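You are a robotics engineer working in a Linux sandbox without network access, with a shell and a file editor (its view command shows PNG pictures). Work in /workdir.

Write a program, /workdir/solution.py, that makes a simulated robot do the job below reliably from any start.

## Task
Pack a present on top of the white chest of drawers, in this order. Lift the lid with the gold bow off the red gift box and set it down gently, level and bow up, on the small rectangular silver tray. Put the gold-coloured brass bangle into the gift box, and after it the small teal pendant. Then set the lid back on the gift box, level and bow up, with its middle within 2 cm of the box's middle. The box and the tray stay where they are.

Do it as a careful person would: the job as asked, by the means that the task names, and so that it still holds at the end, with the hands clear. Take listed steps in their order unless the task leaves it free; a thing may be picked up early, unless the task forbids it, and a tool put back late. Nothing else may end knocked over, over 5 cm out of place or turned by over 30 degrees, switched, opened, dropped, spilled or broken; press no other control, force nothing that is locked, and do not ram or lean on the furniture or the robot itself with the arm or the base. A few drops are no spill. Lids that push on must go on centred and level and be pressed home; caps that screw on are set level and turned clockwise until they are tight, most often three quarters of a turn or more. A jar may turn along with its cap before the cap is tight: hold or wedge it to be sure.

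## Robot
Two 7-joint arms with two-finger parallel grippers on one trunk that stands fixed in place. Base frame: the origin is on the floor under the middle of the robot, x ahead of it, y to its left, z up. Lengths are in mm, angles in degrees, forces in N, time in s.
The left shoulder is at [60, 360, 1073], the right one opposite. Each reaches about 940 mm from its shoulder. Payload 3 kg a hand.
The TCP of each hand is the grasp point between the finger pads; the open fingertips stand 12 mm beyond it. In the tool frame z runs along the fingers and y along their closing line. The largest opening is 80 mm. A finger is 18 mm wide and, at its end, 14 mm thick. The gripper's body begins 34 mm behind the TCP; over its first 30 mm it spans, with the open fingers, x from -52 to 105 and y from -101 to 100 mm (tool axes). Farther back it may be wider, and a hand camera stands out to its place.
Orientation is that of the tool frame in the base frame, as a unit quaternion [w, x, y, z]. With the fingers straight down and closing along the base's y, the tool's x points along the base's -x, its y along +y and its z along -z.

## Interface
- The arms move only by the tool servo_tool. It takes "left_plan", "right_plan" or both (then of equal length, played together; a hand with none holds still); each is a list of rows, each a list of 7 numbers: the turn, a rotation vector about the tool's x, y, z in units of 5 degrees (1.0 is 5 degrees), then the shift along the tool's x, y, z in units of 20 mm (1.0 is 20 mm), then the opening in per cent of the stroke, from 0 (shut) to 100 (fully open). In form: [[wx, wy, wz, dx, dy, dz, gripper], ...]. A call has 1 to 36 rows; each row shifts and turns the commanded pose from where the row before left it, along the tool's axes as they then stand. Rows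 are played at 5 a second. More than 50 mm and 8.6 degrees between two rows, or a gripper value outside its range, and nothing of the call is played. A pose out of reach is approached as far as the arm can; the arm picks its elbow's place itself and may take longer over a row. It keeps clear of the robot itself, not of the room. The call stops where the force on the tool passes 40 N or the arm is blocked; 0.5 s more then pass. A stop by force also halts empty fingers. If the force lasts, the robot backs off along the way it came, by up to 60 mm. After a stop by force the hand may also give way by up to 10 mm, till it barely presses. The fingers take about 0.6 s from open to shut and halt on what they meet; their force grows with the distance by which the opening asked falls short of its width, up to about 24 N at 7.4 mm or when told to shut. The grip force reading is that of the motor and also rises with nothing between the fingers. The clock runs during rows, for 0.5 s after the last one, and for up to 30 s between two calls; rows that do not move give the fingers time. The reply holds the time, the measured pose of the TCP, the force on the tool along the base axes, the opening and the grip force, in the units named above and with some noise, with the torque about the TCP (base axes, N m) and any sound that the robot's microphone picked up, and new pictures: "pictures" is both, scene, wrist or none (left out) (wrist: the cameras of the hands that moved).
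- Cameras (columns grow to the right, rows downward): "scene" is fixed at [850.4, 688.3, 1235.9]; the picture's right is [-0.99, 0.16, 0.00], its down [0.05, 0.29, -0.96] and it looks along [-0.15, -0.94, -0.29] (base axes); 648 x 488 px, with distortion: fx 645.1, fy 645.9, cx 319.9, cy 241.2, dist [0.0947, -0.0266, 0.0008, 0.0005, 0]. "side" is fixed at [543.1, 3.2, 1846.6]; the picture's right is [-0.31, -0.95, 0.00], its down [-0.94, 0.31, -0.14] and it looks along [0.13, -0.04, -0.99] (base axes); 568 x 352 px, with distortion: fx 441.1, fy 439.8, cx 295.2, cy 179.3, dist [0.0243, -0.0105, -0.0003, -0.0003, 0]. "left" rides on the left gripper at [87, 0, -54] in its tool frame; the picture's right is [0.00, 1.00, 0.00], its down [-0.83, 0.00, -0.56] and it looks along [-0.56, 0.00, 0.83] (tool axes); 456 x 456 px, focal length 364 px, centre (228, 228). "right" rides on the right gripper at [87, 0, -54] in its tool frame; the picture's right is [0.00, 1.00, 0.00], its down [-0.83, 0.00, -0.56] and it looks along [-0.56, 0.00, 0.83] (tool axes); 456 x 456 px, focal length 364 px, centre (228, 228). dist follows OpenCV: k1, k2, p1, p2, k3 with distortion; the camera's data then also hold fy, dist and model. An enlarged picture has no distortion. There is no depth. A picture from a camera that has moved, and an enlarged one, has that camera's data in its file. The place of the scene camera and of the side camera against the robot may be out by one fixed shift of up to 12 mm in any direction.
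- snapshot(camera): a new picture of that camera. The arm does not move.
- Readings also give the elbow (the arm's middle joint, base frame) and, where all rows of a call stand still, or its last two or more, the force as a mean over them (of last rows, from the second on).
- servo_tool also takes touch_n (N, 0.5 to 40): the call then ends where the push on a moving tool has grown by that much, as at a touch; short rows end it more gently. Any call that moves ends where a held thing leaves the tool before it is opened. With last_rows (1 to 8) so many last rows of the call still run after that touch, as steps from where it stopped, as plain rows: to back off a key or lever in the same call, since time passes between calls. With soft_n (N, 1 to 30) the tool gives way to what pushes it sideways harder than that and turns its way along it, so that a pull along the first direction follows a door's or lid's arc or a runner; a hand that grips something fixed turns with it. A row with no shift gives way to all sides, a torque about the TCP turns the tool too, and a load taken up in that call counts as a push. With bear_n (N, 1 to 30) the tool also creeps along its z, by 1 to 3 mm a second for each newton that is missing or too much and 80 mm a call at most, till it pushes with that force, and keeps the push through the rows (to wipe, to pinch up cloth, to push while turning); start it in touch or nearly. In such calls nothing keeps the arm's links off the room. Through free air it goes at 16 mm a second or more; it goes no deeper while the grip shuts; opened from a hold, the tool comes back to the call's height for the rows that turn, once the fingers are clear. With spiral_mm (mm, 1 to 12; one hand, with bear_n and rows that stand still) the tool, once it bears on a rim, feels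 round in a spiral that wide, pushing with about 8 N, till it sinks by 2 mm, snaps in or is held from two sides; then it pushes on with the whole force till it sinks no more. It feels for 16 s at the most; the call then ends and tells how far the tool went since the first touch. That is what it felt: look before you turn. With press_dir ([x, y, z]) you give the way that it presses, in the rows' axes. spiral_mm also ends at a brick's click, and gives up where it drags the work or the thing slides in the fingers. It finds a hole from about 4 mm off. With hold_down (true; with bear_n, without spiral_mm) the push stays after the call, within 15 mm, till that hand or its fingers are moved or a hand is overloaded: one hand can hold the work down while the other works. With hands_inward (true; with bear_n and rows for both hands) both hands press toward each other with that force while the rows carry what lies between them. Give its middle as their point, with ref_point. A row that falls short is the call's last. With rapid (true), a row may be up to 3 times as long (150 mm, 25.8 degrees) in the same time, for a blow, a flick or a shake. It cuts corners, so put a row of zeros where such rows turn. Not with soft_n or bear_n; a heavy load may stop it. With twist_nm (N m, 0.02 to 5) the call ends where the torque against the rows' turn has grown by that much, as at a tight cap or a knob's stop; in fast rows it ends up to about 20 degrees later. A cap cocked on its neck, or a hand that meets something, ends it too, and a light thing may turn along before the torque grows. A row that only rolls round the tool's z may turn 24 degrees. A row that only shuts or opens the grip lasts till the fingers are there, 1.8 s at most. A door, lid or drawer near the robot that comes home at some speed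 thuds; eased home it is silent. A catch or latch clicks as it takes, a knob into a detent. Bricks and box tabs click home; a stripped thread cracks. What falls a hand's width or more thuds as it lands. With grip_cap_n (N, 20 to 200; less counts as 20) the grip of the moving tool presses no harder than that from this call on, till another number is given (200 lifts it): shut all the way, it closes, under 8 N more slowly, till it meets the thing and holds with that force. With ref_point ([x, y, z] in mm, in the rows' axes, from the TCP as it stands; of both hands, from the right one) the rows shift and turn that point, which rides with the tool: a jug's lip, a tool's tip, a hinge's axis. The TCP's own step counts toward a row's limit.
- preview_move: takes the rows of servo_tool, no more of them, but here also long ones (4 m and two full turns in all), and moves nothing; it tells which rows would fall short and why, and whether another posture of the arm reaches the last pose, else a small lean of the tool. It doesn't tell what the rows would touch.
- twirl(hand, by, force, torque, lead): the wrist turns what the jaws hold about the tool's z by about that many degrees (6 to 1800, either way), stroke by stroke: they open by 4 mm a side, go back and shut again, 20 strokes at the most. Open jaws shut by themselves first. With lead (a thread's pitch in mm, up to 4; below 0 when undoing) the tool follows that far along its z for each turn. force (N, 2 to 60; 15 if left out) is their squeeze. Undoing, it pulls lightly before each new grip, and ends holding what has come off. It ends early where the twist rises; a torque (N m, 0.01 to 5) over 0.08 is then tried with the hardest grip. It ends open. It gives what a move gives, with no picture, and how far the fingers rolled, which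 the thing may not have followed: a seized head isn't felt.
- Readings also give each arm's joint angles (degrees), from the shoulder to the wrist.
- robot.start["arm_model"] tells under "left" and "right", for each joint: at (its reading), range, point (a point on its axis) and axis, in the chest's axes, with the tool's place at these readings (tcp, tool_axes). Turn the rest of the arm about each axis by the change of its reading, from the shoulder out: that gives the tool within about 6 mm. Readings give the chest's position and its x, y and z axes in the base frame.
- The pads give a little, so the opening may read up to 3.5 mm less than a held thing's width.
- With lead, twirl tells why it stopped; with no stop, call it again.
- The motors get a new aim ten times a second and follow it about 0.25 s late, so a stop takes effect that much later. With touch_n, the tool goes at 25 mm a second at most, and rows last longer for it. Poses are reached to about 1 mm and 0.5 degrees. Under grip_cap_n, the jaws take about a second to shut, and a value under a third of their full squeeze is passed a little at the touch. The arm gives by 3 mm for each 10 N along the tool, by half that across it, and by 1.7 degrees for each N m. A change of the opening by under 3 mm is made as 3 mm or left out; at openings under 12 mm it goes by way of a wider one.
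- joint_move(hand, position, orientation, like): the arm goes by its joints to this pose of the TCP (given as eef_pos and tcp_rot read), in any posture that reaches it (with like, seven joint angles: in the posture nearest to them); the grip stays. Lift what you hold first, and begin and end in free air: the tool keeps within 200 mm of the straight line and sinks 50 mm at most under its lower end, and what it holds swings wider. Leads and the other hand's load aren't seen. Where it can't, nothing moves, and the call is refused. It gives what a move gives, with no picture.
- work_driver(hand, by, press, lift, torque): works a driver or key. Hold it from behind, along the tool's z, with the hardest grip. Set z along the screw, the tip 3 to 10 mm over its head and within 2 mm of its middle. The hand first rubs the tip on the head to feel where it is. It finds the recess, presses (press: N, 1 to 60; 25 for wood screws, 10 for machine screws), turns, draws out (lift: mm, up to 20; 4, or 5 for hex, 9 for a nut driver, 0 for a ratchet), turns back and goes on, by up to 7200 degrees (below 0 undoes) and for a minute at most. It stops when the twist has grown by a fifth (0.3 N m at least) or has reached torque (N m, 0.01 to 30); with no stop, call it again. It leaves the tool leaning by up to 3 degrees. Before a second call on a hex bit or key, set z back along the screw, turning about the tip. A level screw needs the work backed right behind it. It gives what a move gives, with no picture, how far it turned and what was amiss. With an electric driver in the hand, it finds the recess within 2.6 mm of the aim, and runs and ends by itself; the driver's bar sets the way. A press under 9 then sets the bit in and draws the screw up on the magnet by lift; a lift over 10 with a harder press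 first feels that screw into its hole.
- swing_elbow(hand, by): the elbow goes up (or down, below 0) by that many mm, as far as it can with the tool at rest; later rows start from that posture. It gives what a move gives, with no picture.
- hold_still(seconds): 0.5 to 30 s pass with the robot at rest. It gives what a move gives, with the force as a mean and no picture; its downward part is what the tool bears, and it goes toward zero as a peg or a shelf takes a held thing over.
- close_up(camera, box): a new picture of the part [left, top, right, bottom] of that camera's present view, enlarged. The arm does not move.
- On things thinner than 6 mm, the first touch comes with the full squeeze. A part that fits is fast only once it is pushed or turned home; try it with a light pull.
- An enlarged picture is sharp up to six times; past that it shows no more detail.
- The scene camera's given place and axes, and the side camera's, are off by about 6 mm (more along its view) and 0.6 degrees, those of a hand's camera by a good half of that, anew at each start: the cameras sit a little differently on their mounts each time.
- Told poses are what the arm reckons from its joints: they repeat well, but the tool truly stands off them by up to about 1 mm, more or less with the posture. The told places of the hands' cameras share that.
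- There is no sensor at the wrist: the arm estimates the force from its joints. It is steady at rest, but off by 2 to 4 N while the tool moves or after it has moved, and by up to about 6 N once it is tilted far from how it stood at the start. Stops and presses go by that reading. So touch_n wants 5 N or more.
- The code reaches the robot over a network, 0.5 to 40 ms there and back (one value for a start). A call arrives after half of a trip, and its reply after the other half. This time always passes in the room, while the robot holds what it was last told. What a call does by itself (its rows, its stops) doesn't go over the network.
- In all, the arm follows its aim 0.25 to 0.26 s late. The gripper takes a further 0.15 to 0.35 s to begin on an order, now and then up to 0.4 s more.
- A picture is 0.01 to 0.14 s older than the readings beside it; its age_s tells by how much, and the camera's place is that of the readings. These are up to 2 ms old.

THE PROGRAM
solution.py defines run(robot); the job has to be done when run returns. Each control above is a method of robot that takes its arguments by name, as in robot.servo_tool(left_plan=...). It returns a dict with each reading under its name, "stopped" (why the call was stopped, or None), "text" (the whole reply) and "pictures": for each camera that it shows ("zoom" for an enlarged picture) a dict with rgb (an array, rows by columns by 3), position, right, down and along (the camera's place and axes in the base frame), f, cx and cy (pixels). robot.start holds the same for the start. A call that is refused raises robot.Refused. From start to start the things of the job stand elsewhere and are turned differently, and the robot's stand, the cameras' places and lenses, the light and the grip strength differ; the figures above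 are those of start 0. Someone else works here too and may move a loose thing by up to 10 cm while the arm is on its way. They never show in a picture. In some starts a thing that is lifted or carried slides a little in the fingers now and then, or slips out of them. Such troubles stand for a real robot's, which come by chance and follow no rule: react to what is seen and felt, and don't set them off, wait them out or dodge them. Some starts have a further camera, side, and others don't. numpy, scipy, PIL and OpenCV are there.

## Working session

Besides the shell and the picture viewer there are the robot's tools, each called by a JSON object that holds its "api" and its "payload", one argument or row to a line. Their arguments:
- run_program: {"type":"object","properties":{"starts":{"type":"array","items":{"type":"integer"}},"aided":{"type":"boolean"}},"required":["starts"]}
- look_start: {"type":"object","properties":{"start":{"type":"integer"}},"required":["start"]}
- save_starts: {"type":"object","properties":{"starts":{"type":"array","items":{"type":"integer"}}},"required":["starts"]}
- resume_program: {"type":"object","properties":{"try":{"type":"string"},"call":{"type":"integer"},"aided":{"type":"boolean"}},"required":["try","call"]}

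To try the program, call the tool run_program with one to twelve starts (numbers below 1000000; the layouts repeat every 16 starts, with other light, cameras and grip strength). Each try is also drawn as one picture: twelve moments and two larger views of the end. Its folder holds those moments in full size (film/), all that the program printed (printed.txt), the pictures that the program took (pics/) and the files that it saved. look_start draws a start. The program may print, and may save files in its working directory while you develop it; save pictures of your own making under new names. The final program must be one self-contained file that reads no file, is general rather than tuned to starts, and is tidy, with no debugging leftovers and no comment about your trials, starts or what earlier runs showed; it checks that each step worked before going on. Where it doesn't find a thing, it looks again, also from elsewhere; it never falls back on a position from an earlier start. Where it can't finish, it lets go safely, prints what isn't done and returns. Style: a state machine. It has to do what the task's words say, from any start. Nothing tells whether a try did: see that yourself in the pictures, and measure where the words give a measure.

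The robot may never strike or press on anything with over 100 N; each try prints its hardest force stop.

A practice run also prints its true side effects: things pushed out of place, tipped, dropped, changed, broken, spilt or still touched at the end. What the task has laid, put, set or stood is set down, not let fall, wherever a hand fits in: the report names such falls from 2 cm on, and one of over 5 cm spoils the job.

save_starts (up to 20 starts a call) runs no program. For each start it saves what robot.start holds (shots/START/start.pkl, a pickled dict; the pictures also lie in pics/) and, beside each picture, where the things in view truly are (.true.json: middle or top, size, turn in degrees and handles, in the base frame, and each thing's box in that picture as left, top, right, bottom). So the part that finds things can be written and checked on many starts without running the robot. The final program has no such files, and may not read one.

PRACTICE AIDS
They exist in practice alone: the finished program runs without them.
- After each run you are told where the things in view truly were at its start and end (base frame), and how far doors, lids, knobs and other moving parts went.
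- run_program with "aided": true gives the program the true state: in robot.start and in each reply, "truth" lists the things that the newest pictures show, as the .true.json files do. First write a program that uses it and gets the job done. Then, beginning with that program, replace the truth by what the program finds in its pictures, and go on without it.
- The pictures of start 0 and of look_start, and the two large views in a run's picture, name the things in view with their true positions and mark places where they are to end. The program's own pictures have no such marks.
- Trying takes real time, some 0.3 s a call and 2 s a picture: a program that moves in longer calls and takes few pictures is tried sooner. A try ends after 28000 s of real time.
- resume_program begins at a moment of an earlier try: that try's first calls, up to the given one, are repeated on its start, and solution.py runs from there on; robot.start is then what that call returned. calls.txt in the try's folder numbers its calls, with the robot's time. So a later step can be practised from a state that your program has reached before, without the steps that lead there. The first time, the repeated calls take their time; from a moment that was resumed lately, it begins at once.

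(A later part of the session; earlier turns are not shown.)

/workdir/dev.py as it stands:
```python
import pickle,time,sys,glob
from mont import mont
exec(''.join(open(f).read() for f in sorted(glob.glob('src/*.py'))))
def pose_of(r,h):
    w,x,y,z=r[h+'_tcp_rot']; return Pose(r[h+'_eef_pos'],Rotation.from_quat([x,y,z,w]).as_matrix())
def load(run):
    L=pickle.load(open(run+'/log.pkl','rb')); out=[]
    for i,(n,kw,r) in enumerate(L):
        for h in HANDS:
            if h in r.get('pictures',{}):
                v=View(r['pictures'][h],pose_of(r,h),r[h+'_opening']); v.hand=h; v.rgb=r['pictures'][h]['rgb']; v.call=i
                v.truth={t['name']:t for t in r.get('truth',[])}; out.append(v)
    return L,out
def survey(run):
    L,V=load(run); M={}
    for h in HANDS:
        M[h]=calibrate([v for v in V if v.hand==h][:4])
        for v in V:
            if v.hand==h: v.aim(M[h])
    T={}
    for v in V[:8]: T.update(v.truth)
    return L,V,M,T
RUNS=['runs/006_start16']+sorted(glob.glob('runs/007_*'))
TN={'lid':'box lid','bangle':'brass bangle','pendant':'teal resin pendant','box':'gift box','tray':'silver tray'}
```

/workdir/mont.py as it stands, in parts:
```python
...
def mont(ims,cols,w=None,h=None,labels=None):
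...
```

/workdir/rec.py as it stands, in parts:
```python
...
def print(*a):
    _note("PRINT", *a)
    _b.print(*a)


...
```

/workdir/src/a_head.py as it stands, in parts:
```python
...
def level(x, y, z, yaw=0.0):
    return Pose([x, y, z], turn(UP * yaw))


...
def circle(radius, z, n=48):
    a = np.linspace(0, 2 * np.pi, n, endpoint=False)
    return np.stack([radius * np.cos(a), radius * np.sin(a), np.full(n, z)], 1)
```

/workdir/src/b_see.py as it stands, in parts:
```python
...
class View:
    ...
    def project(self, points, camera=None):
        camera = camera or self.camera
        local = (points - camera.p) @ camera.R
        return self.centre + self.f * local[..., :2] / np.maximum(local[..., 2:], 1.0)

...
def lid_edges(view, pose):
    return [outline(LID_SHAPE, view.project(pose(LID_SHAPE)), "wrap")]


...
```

```bash
cd /workdir && ls runs; ls runs/008_start19; grep -v '^      #' runs/008_start19/trace.txt | cut -c1-230 | sed -n 60,260p | grep -v truth | cut -c1-170
```

```text
002_start3
003_start3
004_start3
005_start0
005_start1
005_start6
005_start9
006_start16
007_start17
007_start18
007_start22
007_start23
007_start24
007_start25
007_start27
007_start28
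007_start30
007_start31
008_start19
calls.txt
film
film.png
log.pkl
pics
printed.txt
solution.py
trace.txt
STATE carry 0
    still_held True held [-15.6   2.3  45.8]   nfit 1 [643.7, -2.4, 929.1] yaw 28.4 tilt 2.7 0.68 0.72
    locate tray -> [748.0, 60.0, 860.0] yaw -180.0 tilt 0.0   nfit 0 
    locate bangle -> None   nfit 2 [885.4, -314.1, 860.0] yaw -0.0 tilt 0.0 0.00 0.00 | [885.4, -314.1, 860.0] yaw -0.0 tilt 0.0 0.00 0.00
STATE set_down 0
    still_held True held [-15.2   2.5  45.7]   nfit 1 [748.5, 59.0, 899.5] yaw 19.9 tilt 0.5 0.66 0.72
PRINT Setback: the lid stopped short of its seat
STATE recover 0
    still_held True held [-17.9   1.7  46.6]   nfit 1 [745.1, 60.5, 873.9] yaw 17.9 tilt 3.4 0.75 0.71
STATE carry 0
    still_held True held [-16.7   1.2  47. ]   nfit 1 [615.3, -1.1, 927.7] yaw 23.9 tilt 0.6 0.77 0.78
    locate tray -> [748.0, 58.0, 860.0] yaw -180.0 tilt 0.0   nfit 0 
    locate bangle -> None   nfit 2 [937.5, -447.0, 860.0] yaw -0.0 tilt 0.0 0.00 0.00 | [937.5, -447.0, 860.0] yaw -0.0 tilt 0.0 0.00 0.00
STATE set_down 0
    still_held True held [-16.1   1.   46.4]   nfit 1 [747.9, 58.1, 900.7] yaw 24.8 tilt 1.1 0.72 0.74
STATE check 0
    locate lid -> [750.6, 59.7, 869.0] yaw 23.8 tilt 0.0   nfit 2 [750.3, 59.8, 869.0] yaw 23.8 tilt 0.9 0.73 1.00 | [750.6, 59.7, 869.0] yaw 23.8 tilt 0.0 0.76 1.00
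STATE choose 0
    plan bangle None
    plan bangle right score 3 lean 35 head -68
    plan bangle right score 21 lean 15 head -60
    plan bangle right score 20 lean 20 head 7
    plan bangle right score 22 lean 15 head -8
    plan bangle right score 2 lean 35 head -68
    plan bangle right score 22 lean 15 head -53
STATE approach 1
    locate bangle -> None   nfit 2 [937.5, -447.0, 860.0] yaw -0.0 tilt 0.0 0.00 1.00 | [937.5, -447.0, 860.0] yaw -0.0 tilt 0.0 0.00 1.00
STATE search 1
    locate bangle -> None   nfit 2 [937.5, -447.0, 860.0] yaw -0.0 tilt 0.0 0.00 1.00 | [937.5, -447.0, 860.0] yaw -0.0 tilt 0.0 0.00 1.00
STATE survey 1
PRINT Setback: no clear way
STATE recover 1
STATE search 1
    locate bangle -> None   nfit 4 [1008.1, -572.0, 892.2] yaw -0.1 tilt 9.2 0.12 0.32 | [1008.1, -572.0, 860.0] yaw -0.1 tilt 0.0 0.00 0.57
    locate bangle -> [834.5, -179.5, 860.0] yaw -0.0 tilt 0.0   nfit 2 [834.8, -181.2, 857.4] yaw 7.8 tilt 1.9 0.96 0.67 | [834.5, -179.5, 860.0] yaw 16.1 tilt 0.0 0.96 0
STATE choose 1
    plan bangle right score 26 lean 15 head 7
STATE approach 1
    locate bangle -> [835.1, -180.6, 860.0] yaw -0.0 tilt 0.0   nfit 2 [834.3, -180.8, 858.2] yaw -0.1 tilt 0.8 0.78 1.00 | [835.1, -180.6, 860.0] yaw -0.8 tilt 0.0 0.71 
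    locate bangle -> [833.8, -180.8, 857.6] yaw -0.0 tilt 1.7   nfit 2 [833.8, -180.8, 857.6] yaw 4.0 tilt 1.7 0.88 0.71 | [835.4, -180.9, 860.0] yaw 3.2 tilt 0.0 0.63 0.
STATE grasp 1
    still_held True held [-3.9  0.1 19.6]   nfit 1 [833.1, -180.6, 898.6] yaw 1.6 tilt 1.9 0.88 0.60
STATE carry 1
    still_held True held [-4.2  0.  19.9]   nfit 1 [723.0, -37.7, 911.2] yaw -29.1 tilt 0.5 0.93 0.61
    locate box -> [799.2, -74.9, 860.0] yaw -0.3 tilt 0.0   nfit 2 [799.2, -74.9, 860.0] yaw -0.3 tilt 0.0 0.76 0.58 | [799.2, -74.9, 860.0] yaw -0.3 tilt 0.0 0.76 0.58
STATE set_down 1
    still_held True held [-3.9  0.1 19.8]   nfit 1 [799.8, -75.2, 901.3] yaw -28.6 tilt 0.6 0.98 0.61
STATE check 1
    locate box -> [798.8, -73.8, 859.9] yaw -0.3 tilt 0.0   nfit 14 [798.8, -73.8, 859.9] yaw 89.7 tilt 0.0 0.53 1.00 | [798.8, -73.8, 859.9] yaw 89.7 tilt 0.0 0.53 1.00
    locate bangle -> [800.7, -75.7, 864.0] yaw -30.2 tilt 0.0   nfit 2 [800.3, -75.4, 863.1] yaw -27.9 tilt 1.0 0.81 1.00 | [800.7, -75.7, 864.0] yaw -28.0 tilt 0.0 0.81 
STATE choose 1
    plan pendant right score 33 lean 15 head 21
STATE approach 2
    locate pendant -> [666.8, -108.8, 860.0] yaw 49.8 tilt 0.0   nfit 2 [666.8, -108.8, 860.1] yaw 50.1 tilt 0.0 1.00 1.00 | [666.8, -108.8, 860.0] yaw 49.8 tilt 0.0 1.00
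    locate pendant -> [667.5, -108.2, 860.0] yaw 47.0 tilt 0.0   nfit 2 [667.3, -108.3, 859.7] yaw 48.2 tilt 0.0 1.00 1.00 | [667.5, -108.2, 860.0] yaw 47.0 tilt 0.0 1.00
STATE grasp 2
    still_held True held [-3.7 -0.2 13.9]   nfit 1 [667.6, -107.8, 900.5] yaw 47.0 tilt 0.0 0.75 0.71
STATE carry 2
    still_held True held [-3.7 -0.1 13.9]   nfit 1 [721.1, -46.6, 912.1] yaw 9.9 tilt 0.3 1.00 0.73
    locate box -> [799.3, -74.9, 860.0] yaw -0.2 tilt 0.0   nfit 2 [799.3, -74.9, 859.9] yaw -0.2 tilt 0.0 0.73 0.58 | [799.3, -74.9, 860.0] yaw -0.2 tilt 0.0 0.74 0.58
    locate bangle -> [800.5, -75.8, 864.0] yaw -30.2 tilt 0.0   nfit 2 [800.3, -75.6, 862.8] yaw -29.3 tilt 0.8 0.92 0.71 | [800.5, -75.8, 864.0] yaw -26.0 tilt 0.0 0.91 
STATE set_down 2
    still_held True held [-3.7 -0.1 13.9]   nfit 1 [800.1, -76.4, 899.9] yaw 9.9 tilt 0.1 1.00 0.73
STATE check 2
    locate box -> [799.1, -73.8, 859.9] yaw -0.3 tilt 0.0   nfit 14 [799.1, -73.8, 859.9] yaw 89.7 tilt 0.0 0.53 1.00 | [799.1, -73.8, 859.9] yaw 89.7 tilt 0.0 0.53 1.00
    locate bangle -> [801.1, -76.5, 864.0] yaw -30.2 tilt 0.0   nfit 2 [800.6, -76.2, 862.7] yaw -28.1 tilt 0.7 0.85 1.00 | [801.1, -76.5, 864.0] yaw -24.9 tilt 0.0 0.83 
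    locate pendant -> [799.7, -75.6, 864.0] yaw 14.6 tilt 0.0   nfit 2 [799.5, -75.5, 862.9] yaw 11.7 tilt 0.4 1.00 1.00 | [799.7, -75.6, 864.0] yaw 14.6 tilt 0.0 1.00 1.
STATE choose 2
    plan lid right score 37 lean 15 head 27
STATE approach 3
    locate lid -> [750.7, 59.6, 869.0] yaw 23.7 tilt 0.0   nfit 2 [750.7, 59.7, 868.4] yaw 23.8 tilt 0.4 0.71 1.00 | [750.7, 59.6, 869.0] yaw 23.7 tilt 0.0 0.71 1.00
    locate lid -> [750.6, 59.5, 869.0] yaw 23.8 tilt 0.0   nfit 2 [750.5, 59.8, 867.2] yaw 23.6 tilt 2.3 0.71 0.76 | [750.6, 59.5, 869.0] yaw 23.8 tilt 0.0 0.57 0.74
STATE grasp 3
    still_held True held [-10.9  -0.2  50. ]   nfit 1 [750.9, 59.5, 899.0] yaw 26.3 tilt 2.2 0.62 0.81
STATE carry 3
    still_held True held [-11.1   0.1  50. ]   nfit 1 [699.0, -75.0, 900.0] yaw 0.1 tilt 2.1 0.67 0.81
    locate box -> [799.3, -74.3, 860.0] yaw -0.2 tilt 0.0   nfit 2 [799.3, -74.3, 859.9] yaw -0.2 tilt 0.0 0.70 0.49 | [799.3, -74.3, 860.0] yaw -0.2 tilt 0.0 0.70 0.49
    locate bangle -> [800.9, -76.0, 864.0] yaw -30.2 tilt 0.0   nfit 2 [800.8, -76.0, 862.8] yaw -31.1 tilt 0.7 0.76 0.55 | [800.9, -76.0, 864.0] yaw -30.0 tilt 0.0 0.67 
    locate pendant -> [799.1, -75.2, 864.0] yaw -170.3 tilt 0.0   nfit 2 [799.2, -75.2, 863.7] yaw 15.1 tilt 0.0 0.94 0.75 | [799.1, -75.2, 864.0] yaw 14.7 tilt 0.0 0.94 
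STATE set_down 3
    still_held True held [-9.4 -0.4 50.2]   nfit 1 [801.5, -73.8, 900.2] yaw -0.3 tilt 3.5 0.60 0.81
PRINT Setback: the lid stopped short of its seat
STATE recover 3
    still_held True held [-8.8 -0.6 50.1]   nfit 1 [799.4, -73.9, 893.4] yaw -0.2 tilt 0.5 0.61 0.82
STATE carry 3
    still_held True held [-10.9  -0.1  50. ]   nfit 1 [673.4, -76.1, 928.1] yaw -0.0 tilt 3.3 0.64 0.81
    locate box -> None   nfit 26 [719.4, -74.3, 860.0] yaw 90.0 tilt 0.0 0.25 0.56 | [719.4, -70.5, 860.0] yaw 89.9 tilt 0.0 0.24 0.56
STATE carry 3
    still_held True held [-11.    0.1  50. ]   nfit 1 [663.0, -74.6, 928.4] yaw 0.2 tilt 0.3 0.67 0.81
    locate box -> None   nfit 26 [717.4, -74.7, 860.0] yaw 86.6 tilt 0.0 0.17 0.62 | [717.3, -74.4, 860.0] yaw 86.6 tilt 0.0 0.16 0.62
STATE carry 3
    still_held True held [-11.    0.   50.1]   nfit 1 [652.0, -75.4, 929.0] yaw -0.4 tilt 0.4 0.66 0.81
    locate box -> None   nfit 26 [716.4, -76.2, 860.0] yaw 83.8 tilt 0.0 0.09 0.69 | [716.0, -77.5, 860.0] yaw 84.2 tilt 0.0 0.08 0.69
STATE carry 3
STATE put_back 3
STATE survey 3
    locate box -> None   nfit 50 [800.9, -73.1, 860.0] yaw 90.1 tilt 0.0 0.36 1.00 | [800.9, -73.1, 860.0] yaw 90.2 tilt 0.0 0.37 1.00
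    locate lid -> [752.1, 58.9, 869.0] yaw 23.8 tilt 0.0   nfit 2 [750.5, 59.7, 873.2] yaw 23.7 tilt 2.9 0.86 1.00 | [752.1, 58.9, 869.0] yaw 23.8 tilt 0.0 0.67 1.00
STATE choose 3
    plan lid right score 32 lean 15 head 27
STATE approach 3
    locate lid -> [751.0, 60.0, 869.0] yaw 23.4 tilt 0.0   nfit 2 [751.0, 60.1, 868.7] yaw 23.5 tilt 0.4 0.70 1.00 | [751.0, 60.0, 869.0] yaw 23.4 tilt 0.0 0.71 1.00
    locate lid -> [751.1, 59.6, 869.0] yaw 23.5 tilt 0.0   nfit 18 [770.1, 70.4, 889.8] yaw 74.2 tilt 7.2 0.13 0.85 | [770.1, 70.4, 869.0] yaw 74.3 tilt 0.0 0.08 0.99
STATE grasp 3
    still_held True held [-10.8  -0.5  50.9]   nfit 1 [753.0, 59.8, 898.3] yaw 25.9 tilt 2.2 0.64 0.82
STATE carry 3
    still_held True held [-11.   -0.   50.8]   nfit 1 [700.2, -76.2, 899.2] yaw -0.0 tilt 2.7 0.67 0.81
    locate box -> [799.4, -74.7, 860.0] yaw -0.1 tilt 0.0   nfit 14 [799.4, -74.7, 860.0] yaw 89.9 tilt 0.0 0.70 0.50 | [799.4, -74.7, 860.0] yaw 89.9 tilt 0.0 0.70 0.50
    locate bangle -> [801.1, -76.4, 864.0] yaw -30.2 tilt 0.0   nfit 2 [801.1, -76.4, 863.0] yaw -29.3 tilt 1.1 0.77 0.55 | [801.1, -76.4, 864.0] yaw -30.7 tilt 0.0 0.65 
    locate pendant -> [799.4, -75.6, 864.0] yaw 179.5 tilt 0.0   nfit 2 [799.4, -75.6, 863.9] yaw -170.5 tilt 0.0 0.94 0.78 | [799.4, -75.6, 864.0] yaw -170.5 tilt 0.0 0.
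STATE set_down 3
    still_held True held [-9.5 -0.5 51. ]   nfit 1 [801.7, -74.5, 900.7] yaw -0.0 tilt 2.8 0.60 0.82
PRINT Setback: the lid stopped short of its seat
STATE recover 3
    still_held True held [-9.1 -0.9 50.7]   nfit 2 [799.5, -74.3, 892.6] yaw 0.0 tilt 0.9 0.57 0.82 | [799.5, -74.3, 892.6] yaw -0.0 tilt 1.2 0.58 0.82
STATE carry 3
    still_held True held [-10.6  -0.6  50.9]   nfit 1 [674.7, -77.9, 928.1] yaw 0.5 tilt 1.1 0.66 0.82
    locate box -> None   nfit 26 [719.5, -76.0, 860.0] yaw 90.0 tilt 0.0 0.25 0.56 | [719.5, -78.2, 860.0] yaw 90.0 tilt 0.0 0.25 0.56
STATE carry 3
    still_held True held [-10.6  -0.5  50.9]   nfit 1 [663.9, -75.5, 927.7] yaw -0.0 tilt 0.2 0.67 0.82
    locate box -> None   nfit 26 [718.4, -75.1, 860.0] yaw 87.6 tilt 0.0 0.15 0.62 | [718.3, -75.0, 860.0] yaw 87.6 tilt 0.0 0.15 0.62
STATE carry 3
    still_held True held [-10.6  -0.3  51.1]   nfit 1 [651.0, -75.9, 928.3] yaw 0.2 tilt 0.9 0.65 0.82
    locate box -> None   nfit 26 [719.3, -71.2, 860.0] yaw 75.5 tilt 0.0 0.05 0.59 | [719.2, -72.4, 860.0] yaw 74.6 tilt 0.0 0.00 0.60
STATE carry 3
STATE put_back 3
STATE survey 3
    locate box -> None   nfit 50 [800.7, -73.4, 860.0] yaw 90.1 tilt 0.0 0.37 1.00 | [800.7, -73.3, 860.0] yaw 90.2 tilt 0.0 0.38 1.00
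    locate lid -> [752.5, 59.2, 869.0] yaw 23.7 tilt 0.0   nfit 2 [750.9, 60.1, 873.5] yaw 23.5 tilt 3.1 0.87 1.00 | [752.5, 59.2, 869.0] yaw 23.7 tilt 0.0 0.67 1.00
STATE choose 3
    plan lid right score 31 lean 15 head 27
STATE approach 3
    locate lid -> [751.7, 60.4, 869.0] yaw 23.2 tilt 0.0   nfit 2 [751.5, 60.8, 868.7] yaw 23.2 tilt 1.6 0.72 1.00 | [751.7, 60.4, 869.0] yaw 23.2 tilt 0.0 0.72 1.00
    locate lid -> [751.5, 60.1, 869.0] yaw 23.3 tilt 0.0   nfit 18 [769.5, 69.9, 886.9] yaw 69.7 tilt 2.9 0.08 0.85 | [771.3, 69.1, 869.0] yaw 68.7 tilt 0.0 0.10 0.98
STATE grasp 3
    still_held True held [-10.9  -0.1  50. ]   nfit 1 [752.5, 60.8, 899.2] yaw 25.9 tilt 1.9 0.64 0.81
STATE carry 3
    still_held True held [-11.    0.2  50. ]   nfit 1 [699.5, -76.4, 899.9] yaw -0.1 tilt 1.7 0.68 0.81
    locate box -> [799.7, -74.8, 860.0] yaw 0.0 tilt 0.0   nfit 2 [799.6, -74.8, 860.0] yaw 0.0 tilt 0.0 0.70 0.49 | [799.7, -74.8, 860.0] yaw 0.0 tilt 0.0 0.70 0.49
    locate bangle -> [801.4, -76.5, 864.0] yaw -30.1 tilt 0.0   nfit 2 [801.3, -76.5, 863.2] yaw -29.8 tilt 1.2 0.75 0.55 | [801.4, -76.5, 864.0] yaw -28.4 tilt 0.0 0.65 
    locate pendant -> [799.6, -75.7, 864.0] yaw -168.0 tilt 0.0   nfit 2 [799.6, -75.7, 864.2] yaw -178.8 tilt 0.0 0.94 0.77 | [799.6, -75.7, 864.0] yaw -178.0 tilt 0.0 0
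STATE set_down 3
    still_held True held [-9.1 -0.4 50.2]   nfit 2 [801.5, -74.3, 899.7] yaw -0.1 tilt 3.2 0.59 0.81 | [801.5, -74.2, 899.8] yaw -0.2 tilt 3.8 0.60 0.82
PRINT Setback: the lid stopped short of its seat
```

```bash
cd /workdir && grep -n -A14 'STATE set_down 3' runs/008_start19/trace.txt | head -40 | cut -c1-330; python3 - <<'E'
import json,glob
f=sorted(glob.glob('/workdir/shots/*/pics/*.true.json'))[:1]
print(f)
for t in json.load(open(f[0])) if isinstance(json.load(open(f[0])),list) else json.load(open(f[0]))['things']:
    print(t)
E
cat mont.py
```

```text
358:STATE set_down 3
359-      #194 r t=257 n=6 [796.4, -74.9, 950.9] op 15.0 F[-1, 1, -2] q[28, 44, -8, 75, 0, 48, -158] 
360-      #195 r t=258 n=1 [797.8, -74.1, 950.9] op 15.0 F[-1, 0, -1] q[28, 45, -8, 74, 0, 48, -158] 
361-      #196 r t=258 n=1 [797.8, -74.1, 951.1] op 15.0 F[-1, 0, -1] q[28, 45, -8, 74, 0, 48, -158] PIC 
362-        truth [('lid', [799.0, -74.0, 927.0], 180.0, [901.0, 953.0]), ('bangle', [800.0, -76.0, 872.0], 160.0, [864.0, 880.0]), ('box', [799.0, -74.0, 876.0], 180.0, [860.0, 892.0]), ('pendant', [802.0, -74.0, 867.0], -76.0, [864.0, 869.0])]
363-    still_held True held [-9.4 -0.4 50.2]   nfit 1 [801.5, -73.8, 900.2] yaw -0.3 tilt 3.5 0.60 0.81
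364-      #197 r t=259 n=2 [796.0, -72.4, 950.6] op 15.0 F[0, 1, -1] q[30, 45, -10, 73, -2, 50, -156] 
365-      #198 r t=261 n=11 [795.1, -70.5, 944.0] op 15.0 F[-1, 1, 1] q[30, 46, -10, 73, -3, 49, -156] STOP stopped in row 4 (right hand): the force on the tool changed by as much as was asked; the commanded pose now lies on the row's line, as far along as the tool got
366-PRINT Setback: the lid stopped short of its seat
367-STATE recover 3
368-      #199 r t=261 n=1 [795.1, -71.5, 944.1] op 15.0 F[-2, 1, 2] q[30, 46, -10, 73, -3, 49, -156] PIC 
369-        truth [('lid', [796.0, -73.0, 920.0], -180.0, [891.0, 949.0]), ('bangle', [800.0, -76.0, 872.0], 160.0, [864.0, 880.0]), ('box', [799.0, -74.0, 876.0], 180.0, [860.0, 892.0]), ('pendant', [803.0, -74.0, 867.0], -76.0, [864.0, 869.0])]
370-    still_held True held [-8.8 -0.6 50.1]   nfit 1 [799.4, -73.9, 893.4] yaw -0.2 tilt 0.5 0.61 0.82
371-      #200 r t=262 n=1 [795.1, -71.9, 949.1] op 15.0 F[0, 1, -1] q[30, 45, -10, 73, -3, 50, -156] 
372-STATE carry 3
--
462:STATE set_down 3
463-      #252 r t=332 n=5 [796.6, -74.8, 951.9] op 15.0 F[0, 0, 1] q[30, 44, -11, 75, 3, 47, -160] 
464-      #253 r t=333 n=1 [797.9, -74.8, 952.4] op 15.0 F[0, 1, -1] q[30, 45, -11, 74, 3, 48, -160] 
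465-      #254 r t=334 n=1 [797.9, -74.8, 952.5] op 15.0 F[0, 1, -1] q[30, 45, -11, 74, 3, 48, -160] PIC 
466-        truth [('lid', [799.0, -75.0, 928.0], -180.0, [901.0, 954.0]), ('bangle', [800.0, -76.0, 872.0], 160.0, [864.0, 880.0]), ('box', [799.0, -74.0, 876.0], -180.0, [860.0, 892.0]), ('pendant', [802.0, -74.0, 867.0], -76.0, [864.0, 869.0])]
467-    still_held True held [-9.5 -0.5 51. ]   nfit 1 [801.7, -74.5, 900.7] yaw -0.0 tilt 2.8 0.60 0.82
468-      #255 r t=334 n=2 [794.9, -72.4, 952.4] op 15.0 F[-1, 1, 0] q[32, 45, -13, 73, 1, 50, -158] 
469-      #256 r t=336 n=11 [795.2, -71.8, 943.8] op 15.0 F[-1, 1, -1] q[31, 46, -12, 74, 0, 48, -158] STOP stopped in row 4 (right hand): the force on the tool changed by as much as was asked; the commanded pose now lies on the row's line, as far along as the tool got
470-PRINT Setback: the lid stopped short of its seat
471-STATE recover 3
472-      #257 r t=336 n=1 [795.2, -72.6, 943.9] op 15.0 F[0, 2, -1] q[31, 46, -12, 74, 0, 48, -158] PIC 
473-        truth [('lid', [797.0, -74.0, 919.0], -179.0, [891.0, 947.0]), ('bangle', [800.0, -76.0, 872.0], 160.0, [864.0, 880.0]), ('box', [799.0, -74.0, 876.0], -180.0, [860.0, 892.0]), ('pendant', [803.0, -74.0, 867.0], -76.0, [864.0, 869.0])]
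474-    still_held True held [-9.1 -0.9 50.7]   nfit 2 [799.5, -74.3, 892.6] yaw 0.0 tilt 0.9 0.57 0.82 | [799.5, -74.3, 892.6] yaw -0.0 tilt 1.2 0.58 0.82
475-      #258 r t=338 n=2 [795.0, -73.0, 950.7] op 15.0 F[0, 0, -1] q[31, 45, -12, 74, 0, 49, -158] 
476-STATE carry 3
--
565:STATE set_down 3
566-      #309 r t=408 n=5 [797.7, -74.2, 952.2] op 15.0 F[0, 1, 0] q[33, 45, -15, 74, 7, 48, -161] 
567-      #310 r t=408 n=1 [797.6, -74.6, 950.5] op 15.0 F[0, 2, -1] q[33, 45, -15, 74, 7, 48, -161] 
568-      #311 r t=409 n=1 [797.6, -74.6, 950.6] op 15.0 F[0, 2, -1] q[33, 45, -15, 74, 7, 48, -161] PIC 
569-        truth [('lid', [799.0, -75.0, 926.0], -180.0, [900.0, 953.0]), ('bangle', [800.0, -76.0, 872.0], 160.0, [864.0, 880.0]), ('box', [799.0, -74.0, 876.0], -180.0, [860.0, 892.0]), ('pendant', [803.0, -75.0, 867.0], -76.0, [864.0, 869.0])]
570-    still_held True held [-9.1 -0.4 50.2]   nfit 2 [801.5, -74.3, 899.7] yaw -0.1 tilt 3.2 0.59 0.81 | [801.5, -74.2, 899.8] yaw -0.2 tilt 3.8 0.60 0.82
571-      #312 r t=410 n=2 [795.5, -72.9, 951.3] op 15.0 F[1, 0, 0] q[36, 46, -19, 73, 5, 50, -160] 
572-      #313 r t=411 n=11 [795.1, -72.4, 945.2] op 15.0 F[-1, 0, 0] q[36, 47, -19, 74, 5, 49, -160] STOP stopped in row 3 (right hand): the force on the tool changed by as much as was asked; the commanded pose now lies on the row's line, as far along as the tool got
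['/workdir/shots/0/pics/000_left.true.json']
{'name': 'box lid', 'centre': [832.0, -75.0, 892.0], 'size': [89.0, 89.0, 52.0], 'yaw': 180.0, 'tilt': 0, 'foot_top_z': [866.0, 918.0], 'box': [5, 312, 107, 381]}
{'name': 'silver tray', 'top': [903.0, 53.0, 864.0], 'size': [118.0, 78.0], 'yaw': -3.0}
{'name': 'brass bangle', 'centre': [630.0, -103.0, 868.0], 'size': [68.0, 68.0, 16.0], 'yaw': 165.0, 'tilt': 0, 'foot_top_z': [860.0, 876.0], 'box': [0, 166, 18, 223]}
{'name': 'gift box', 'centre': [832.0, -75.0, 876.0], 'size': [81.0, 81.0, 32.0], 'yaw': 180.0, 'tilt': 0, 'foot_top_z': [860.0, 892.0], 'box': [23, 311, 92, 313]}
{'name': 'teal resin pendant', 'centre': [905.0, -280.0, 863.0], 'size': [26.0, 34.0, 6.0], 'yaw': 108.0, 'tilt': 0, 'foot_top_z': [860.0, 865.0]}
{'name': 'kitchen scale tare button', 'centre': [634.0, 225.0, 879.0], 'handles': [[634.0, 225.0, 881.0]], 'moves': 'slides', 'axis': [0.0, 0.0, -1.0], 'now': -0.0, 'shut_open': [0.0, 2.0], 'box': [334, 193, 355, 211]}
{'name': 'kitchen scale', 'centre': [720.0, 280.0, 869.0], 'size': [170.0, 220.0, 18.0], 'yaw': -90.0, 'tilt': 0, 'foot_top_z': [860.0, 878.0], 'box': [290, 175, 456, 345]}
{'name': 'rubber stamp', 'centre': [704.0, -300.0, 899.0], 'size': [62.0, 32.0, 78.0], 'yaw': -90.0, 'tilt': 0, 'foot_top_z': [860.0, 938.0]}
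{'name': 'bottom left small parts cabinet drawer', 'centre': [965.0, 95.0, 1160.0], 'handles': [[882.0, 95.0, 1176.0]], 'moves': 'slides', 'axis': [-1.0, 0.0, 0.0], 'now': 0.0, 'shut_open': [0.0, 125.0]}
{'name': 'silver display tray', 'centre': [903.0, 53.0, 864.0], 'size': [130.0, 90.0, 9.0], 'yaw': -3.0, 'tilt': 0, 'foot_top_z': [860.0, 869.0], 'box': [136, 339, 209, 404]}
{'name': 'bottom second small parts cabinet drawer', 'centre': [965.0, -2.0, 1160.0], 'handles': [[882.0, -2.0, 1176.0]], 'moves': 'slides', 'axis': [-1.0, 0.0, 0.0], 'now': 0.0, 'shut_open': [0.0, 125.0]}
{'name': 'middle left small parts cabinet drawer', 'centre': [965.0, 95.0, 1257.0], 'handles': [[882.0, 95.0, 1274.0]], 'moves': 'slides', 'axis': [-1.0, 0.0, 0.0], 'now': 0.0, 'shut_open': [0.0, 125.0]}
{'name': 'ink pad', 'centre': [754.0, -420.0, 868.0], 'size': [110.0, 144.0, 16.0], 'yaw': -90.0, 'tilt': 0, 'foot_top_z': [860.0, 876.0]}
{'name': 'top chest drawer', 'centre': [741.0, -50.0, 730.0], 'handles': [[558.0, 190.0, 751.0], [558.0, -290.0, 751.0]], 'moves': 'slides', 'axis': [-1.0, 0.0, 0.0], 'now': 0.0, 'shut_open': [0.0, 373.0], 'box': [0, 69, 456, 117]}
{'name': 'middle second small parts cabinet drawer', 'centre': [965.0, -2.0, 1257.0], 'handles': [[882.0, -2.0, 1274.0]], 'moves': 'slides', 'axis': [-1.0, 0.0, 0.0], 'now': 0.0, 'shut_open': [0.0, 125.0]}
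import cv2,numpy as np,sys
def mont(ims,cols,w=None,h=None,labels=None):
    w=w or max(i.shape[1] for i in ims); h=h or max(i.shape[0] for i in ims)
    rows=(len(ims)+cols-1)//cols
    M=np.zeros((rows*h,cols*w,3),np.uint8)
    for k,i in enumerate(ims):
        s=min(w/i.shape[1],h/i.shape[0])
        if s!=1: i=cv2.resize(i,(int(i.shape[1]*s),int(i.shape[0]*s)),interpolation=cv2.INTER_AREA if s<1 else cv2.INTER_CUBIC)
        i=i.copy()
        if labels: cv2.putText(i,str(labels[k]),(4,16),0,0.5,(0,255,255),1)
        y,x=k//cols*h,k%cols*w
        M[y:y+i.shape[0],x:x+i.shape[1]]=i
    return M
if __name__=='__main__':
    out,cols=sys.argv[1],int(sys.argv[2]); fs=sys.argv[3:]
    cv2.imwrite(out,mont([cv2.imread(f) for f in fs],cols,labels=[f.replace('/pics','').replace('.png','')[-26:] for f in fs]))
```

```bash
cd /workdir && cat > t8.py <<'E'
from dev import *
run=sys.argv[1]; calls=[int(c) for c in sys.argv[2:]]
L,V,M,T=survey(run)
ims=[]
for v in V:
    if v.call in calls:
        im=cv2.resize(np.ascontiguousarray(v.rgb[...,::-1]),None,fx=2,fy=2,interpolation=cv2.INTER_CUBIC)
        t=v.truth.get('box lid')
        if t:
            p=level(*t['centre'][:2],t['centre'][2]-26,t['yaw'])
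            for e in lid_edges(v,p):
                for uv in v.project(p(e.points)): cv2.circle(im,tuple(np.round(uv*2+.5).astype(int)),1,(255,0,0),-1)
            print(v.call,t)
        ims.append(im)
cv2.imwrite('v/a.png',mont(ims,2,labels=calls))
E
grep -n PIC runs/008_start19/trace.txt | awk '{print $2,$6,$7,$8}' | tr '\n' ';' | cut -c1-2500; python3 t8.py runs/008_start19 193 196
```

```text
#7 [649.6, 449.9, 1245.6];#9 [648.9, 259.7, 1244.8];#11 [650.0, 70.2, 1244.6];#15 [650.2, -449.7, 1245.3];#17 [649.9, -260.4, 1244.5];#19 [649.9, -69.8, 1244.1];#24 [753.8, -76.4, 970.0];#27 [798.5, -73.8, 941.0];#32 [763.2, -87.4, 969.9];#36 [753.8, -74.9, 971.2];#39 [798.2, -73.2, 941.8];#44 [763.1, -87.7, 969.8];#48 [754.2, -75.3, 970.9];#51 [798.3, -72.7, 942.4];#56 [762.7, -87.6, 969.5];#60 [753.3, -74.8, 970.3];#63 [798.6, -73.1, 942.1];#68 [798.1, -73.3, 950.3];#71 [666.6, 6.1, 950.8];#75 [641.2, 12.7, 964.6];#79 [641.6, -5.7, 977.4];#82 [746.3, 54.1, 947.4];#85 [745.3, 54.6, 923.5];#90 [614.4, -4.9, 977.4];#93 [747.2, 54.7, 949.8];#101 [707.8, 34.0, 973.8];#105 [883.0, -390.4, 937.2];#110 [897.3, -442.7, 949.1];#114 [897.4, -442.4, 950.6];#119 [763.0, -87.6, 970.2];#123 [787.8, -185.0, 933.5];#126 [833.1, -180.6, 904.2];#131 [832.4, -180.8, 918.6];#135 [721.9, -37.3, 931.5];#138 [798.5, -74.4, 921.4];#146 [757.7, -53.4, 934.2];#150 [625.8, -124.7, 930.1];#153 [667.1, -109.3, 901.6];#159 [667.6, -108.0, 914.9];#163 [721.0, -46.7, 926.5];#166 [800.0, -76.5, 914.3];#176 [757.5, -60.6, 940.6];#181 [709.9, 38.4, 973.9];#184 [749.9, 59.3, 946.0];#189 [749.1, 58.2, 950.2];#193 [697.2, -73.0, 951.1];#196 [797.8, -74.1, 951.1];#199 [795.1, -71.5, 944.1];#204 [670.7, -72.8, 979.1];#207 [660.8, -74.3, 979.6];#210 [649.8, -75.1, 980.2];#221 [649.4, 450.1, 1245.0];#223 [650.0, 260.1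, 1243.7];#225 [649.8, 69.9, 1244.7];#229 [649.7, -450.2, 1245.4];#231 [648.9, -260.8, 1244.0];#233 [649.7, -69.4, 1245.8];#238 [710.6, 38.0, 973.5];#241 [750.7, 59.5, 945.3];#246 [750.7, 58.4, 950.2];#251 [698.2, -73.8, 951.1];#254 [797.9, -74.8, 952.5];#257 [795.2, -72.6, 943.9];#262 [671.4, -76.8, 979.9];#265 [661.3, -74.9, 979.6];#268 [648.6, -75.1, 980.4];#279 [650.1, 450.7, 1244.8];#281 [649.8, 260.0, 1245.3];#283 [649.0, 69.8, 1244.4];#287 [650.0, -449.7, 1244.8];#289 [649.8, -260.4, 1244.5];#291 [650.2, -70.1, 1244.3];#296 [711.8, 38.1, 973.4];#299 [750.3, 60.7, 945.4];#304 [750.7, 59.5, 950.3];#308 [697.6, -74.6, 951.0];#311 [797.6, -74.6, 950.6];#314 [795.1, -72.4, 945.2];#319 [671.1, -73.7, 979.3];#322 [661.6, -75.9, 978.6];#325 [650.0, -76.2, 979.9];#336 [649.7, 449.6, 1245.4];#338 [650.2, 260.1, 1244.5];#340 [650.0, 69.9, 1245.8];#344 [650.3, -450.7, 1244.7];#346 [649.8, -260.4, 1244.4];#348 [651.1, -69.7, 1245.7];#353 [711.7, 38.0, 974.7];#356 [751.0, 60.6, 945.4];#361 [750.7, 60.2, 950.6];#365 [698.2, -75.2, 951.1];#368 [797.4, -75.5, 951.2];#371 [795.3, -71.7, 945.2];
193 {'name': 'box lid', 'centre': [698.0, -74.0, 927.0], 'size': [89.0, 89.0, 52.0], 'yaw': -180.0, 'tilt': 2, 'foot_top_z': [899.0, 955.0]}
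196 {'name': 'box lid', 'centre': [799.0, -74.0, 927.0], 'size': [89.0, 89.0, 52.0], 'yaw': 180.0, 'tilt': 0, 'foot_top_z': [901.0, 953.0]}
```

View /workdir/v/a.png

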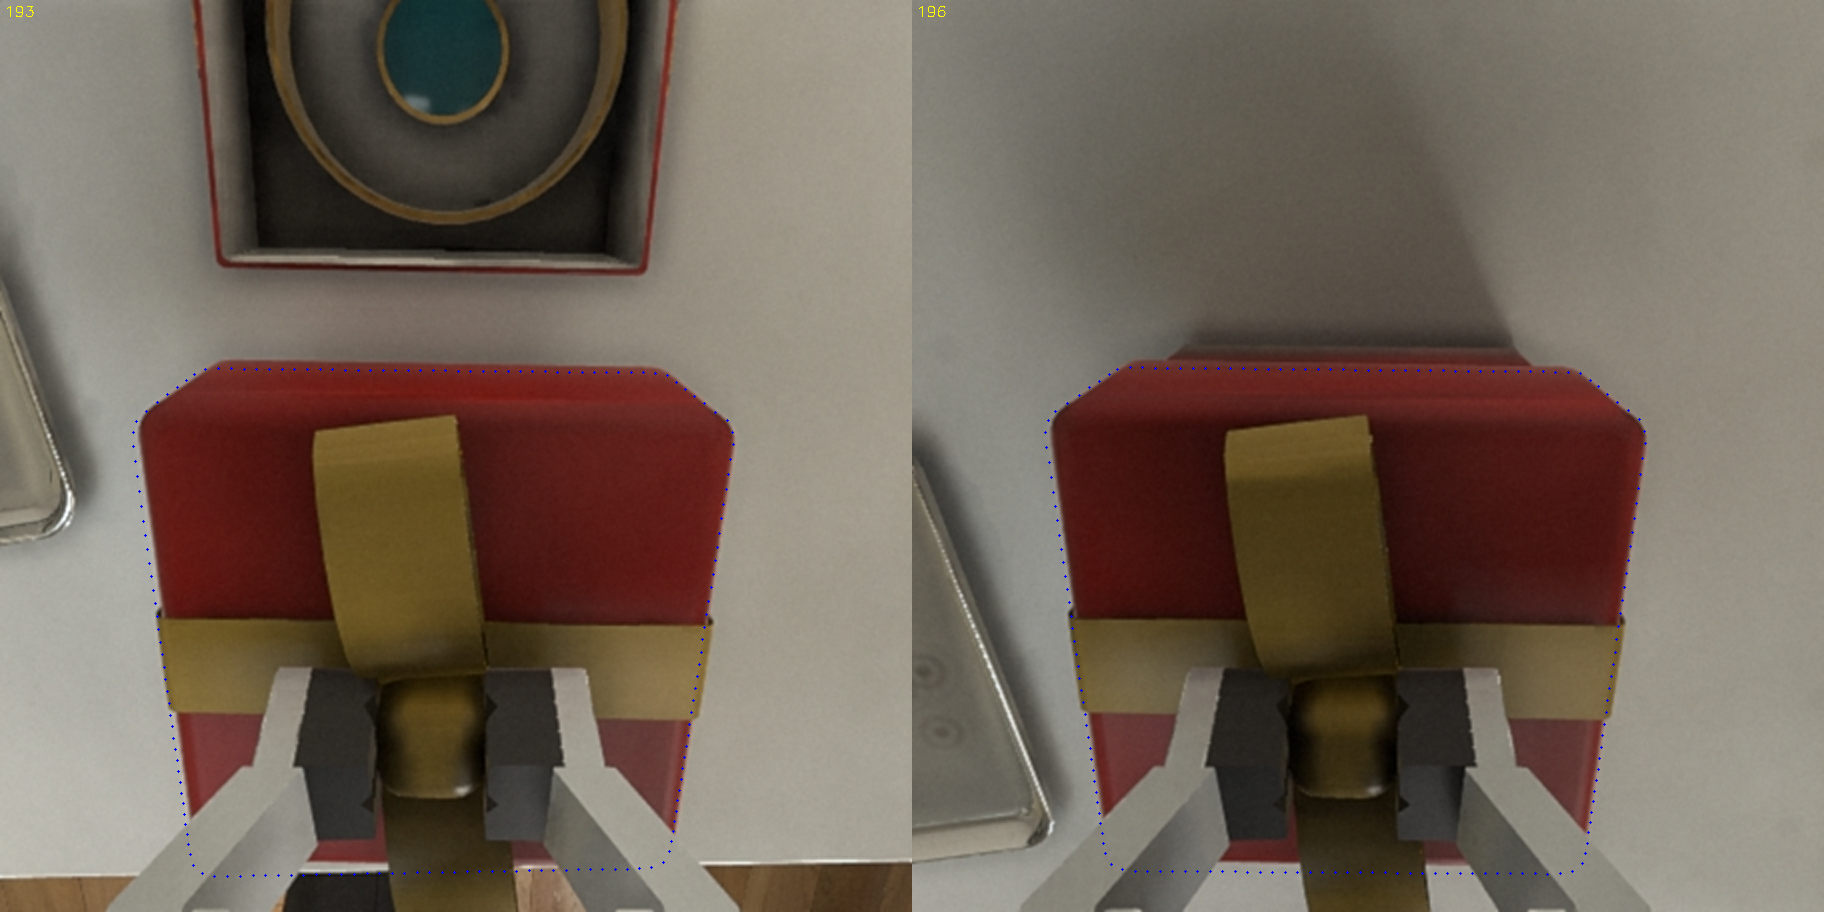

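```bash
cd /workdir && python3 t8.py runs/008_start19 24 27 68 71
```

```text
24 {'name': 'box lid', 'centre': [799.0, -73.0, 892.0], 'size': [89.0, 89.0, 52.0], 'yaw': -180.0, 'tilt': 0, 'foot_top_z': [866.0, 918.0]}
27 {'name': 'box lid', 'centre': [799.0, -73.0, 892.0], 'size': [89.0, 89.0, 52.0], 'yaw': -180.0, 'tilt': 0, 'foot_top_z': [866.0, 918.0]}
68 {'name': 'box lid', 'centre': [798.0, -74.0, 926.0], 'size': [89.0, 89.0, 52.0], 'yaw': 180.0, 'tilt': 0, 'foot_top_z': [900.0, 952.0]}
71 {'name': 'box lid', 'centre': [668.0, 5.0, 927.0], 'size': [89.0, 89.0, 52.0], 'yaw': -148.0, 'tilt': 1, 'foot_top_z': [900.0, 954.0]}
```

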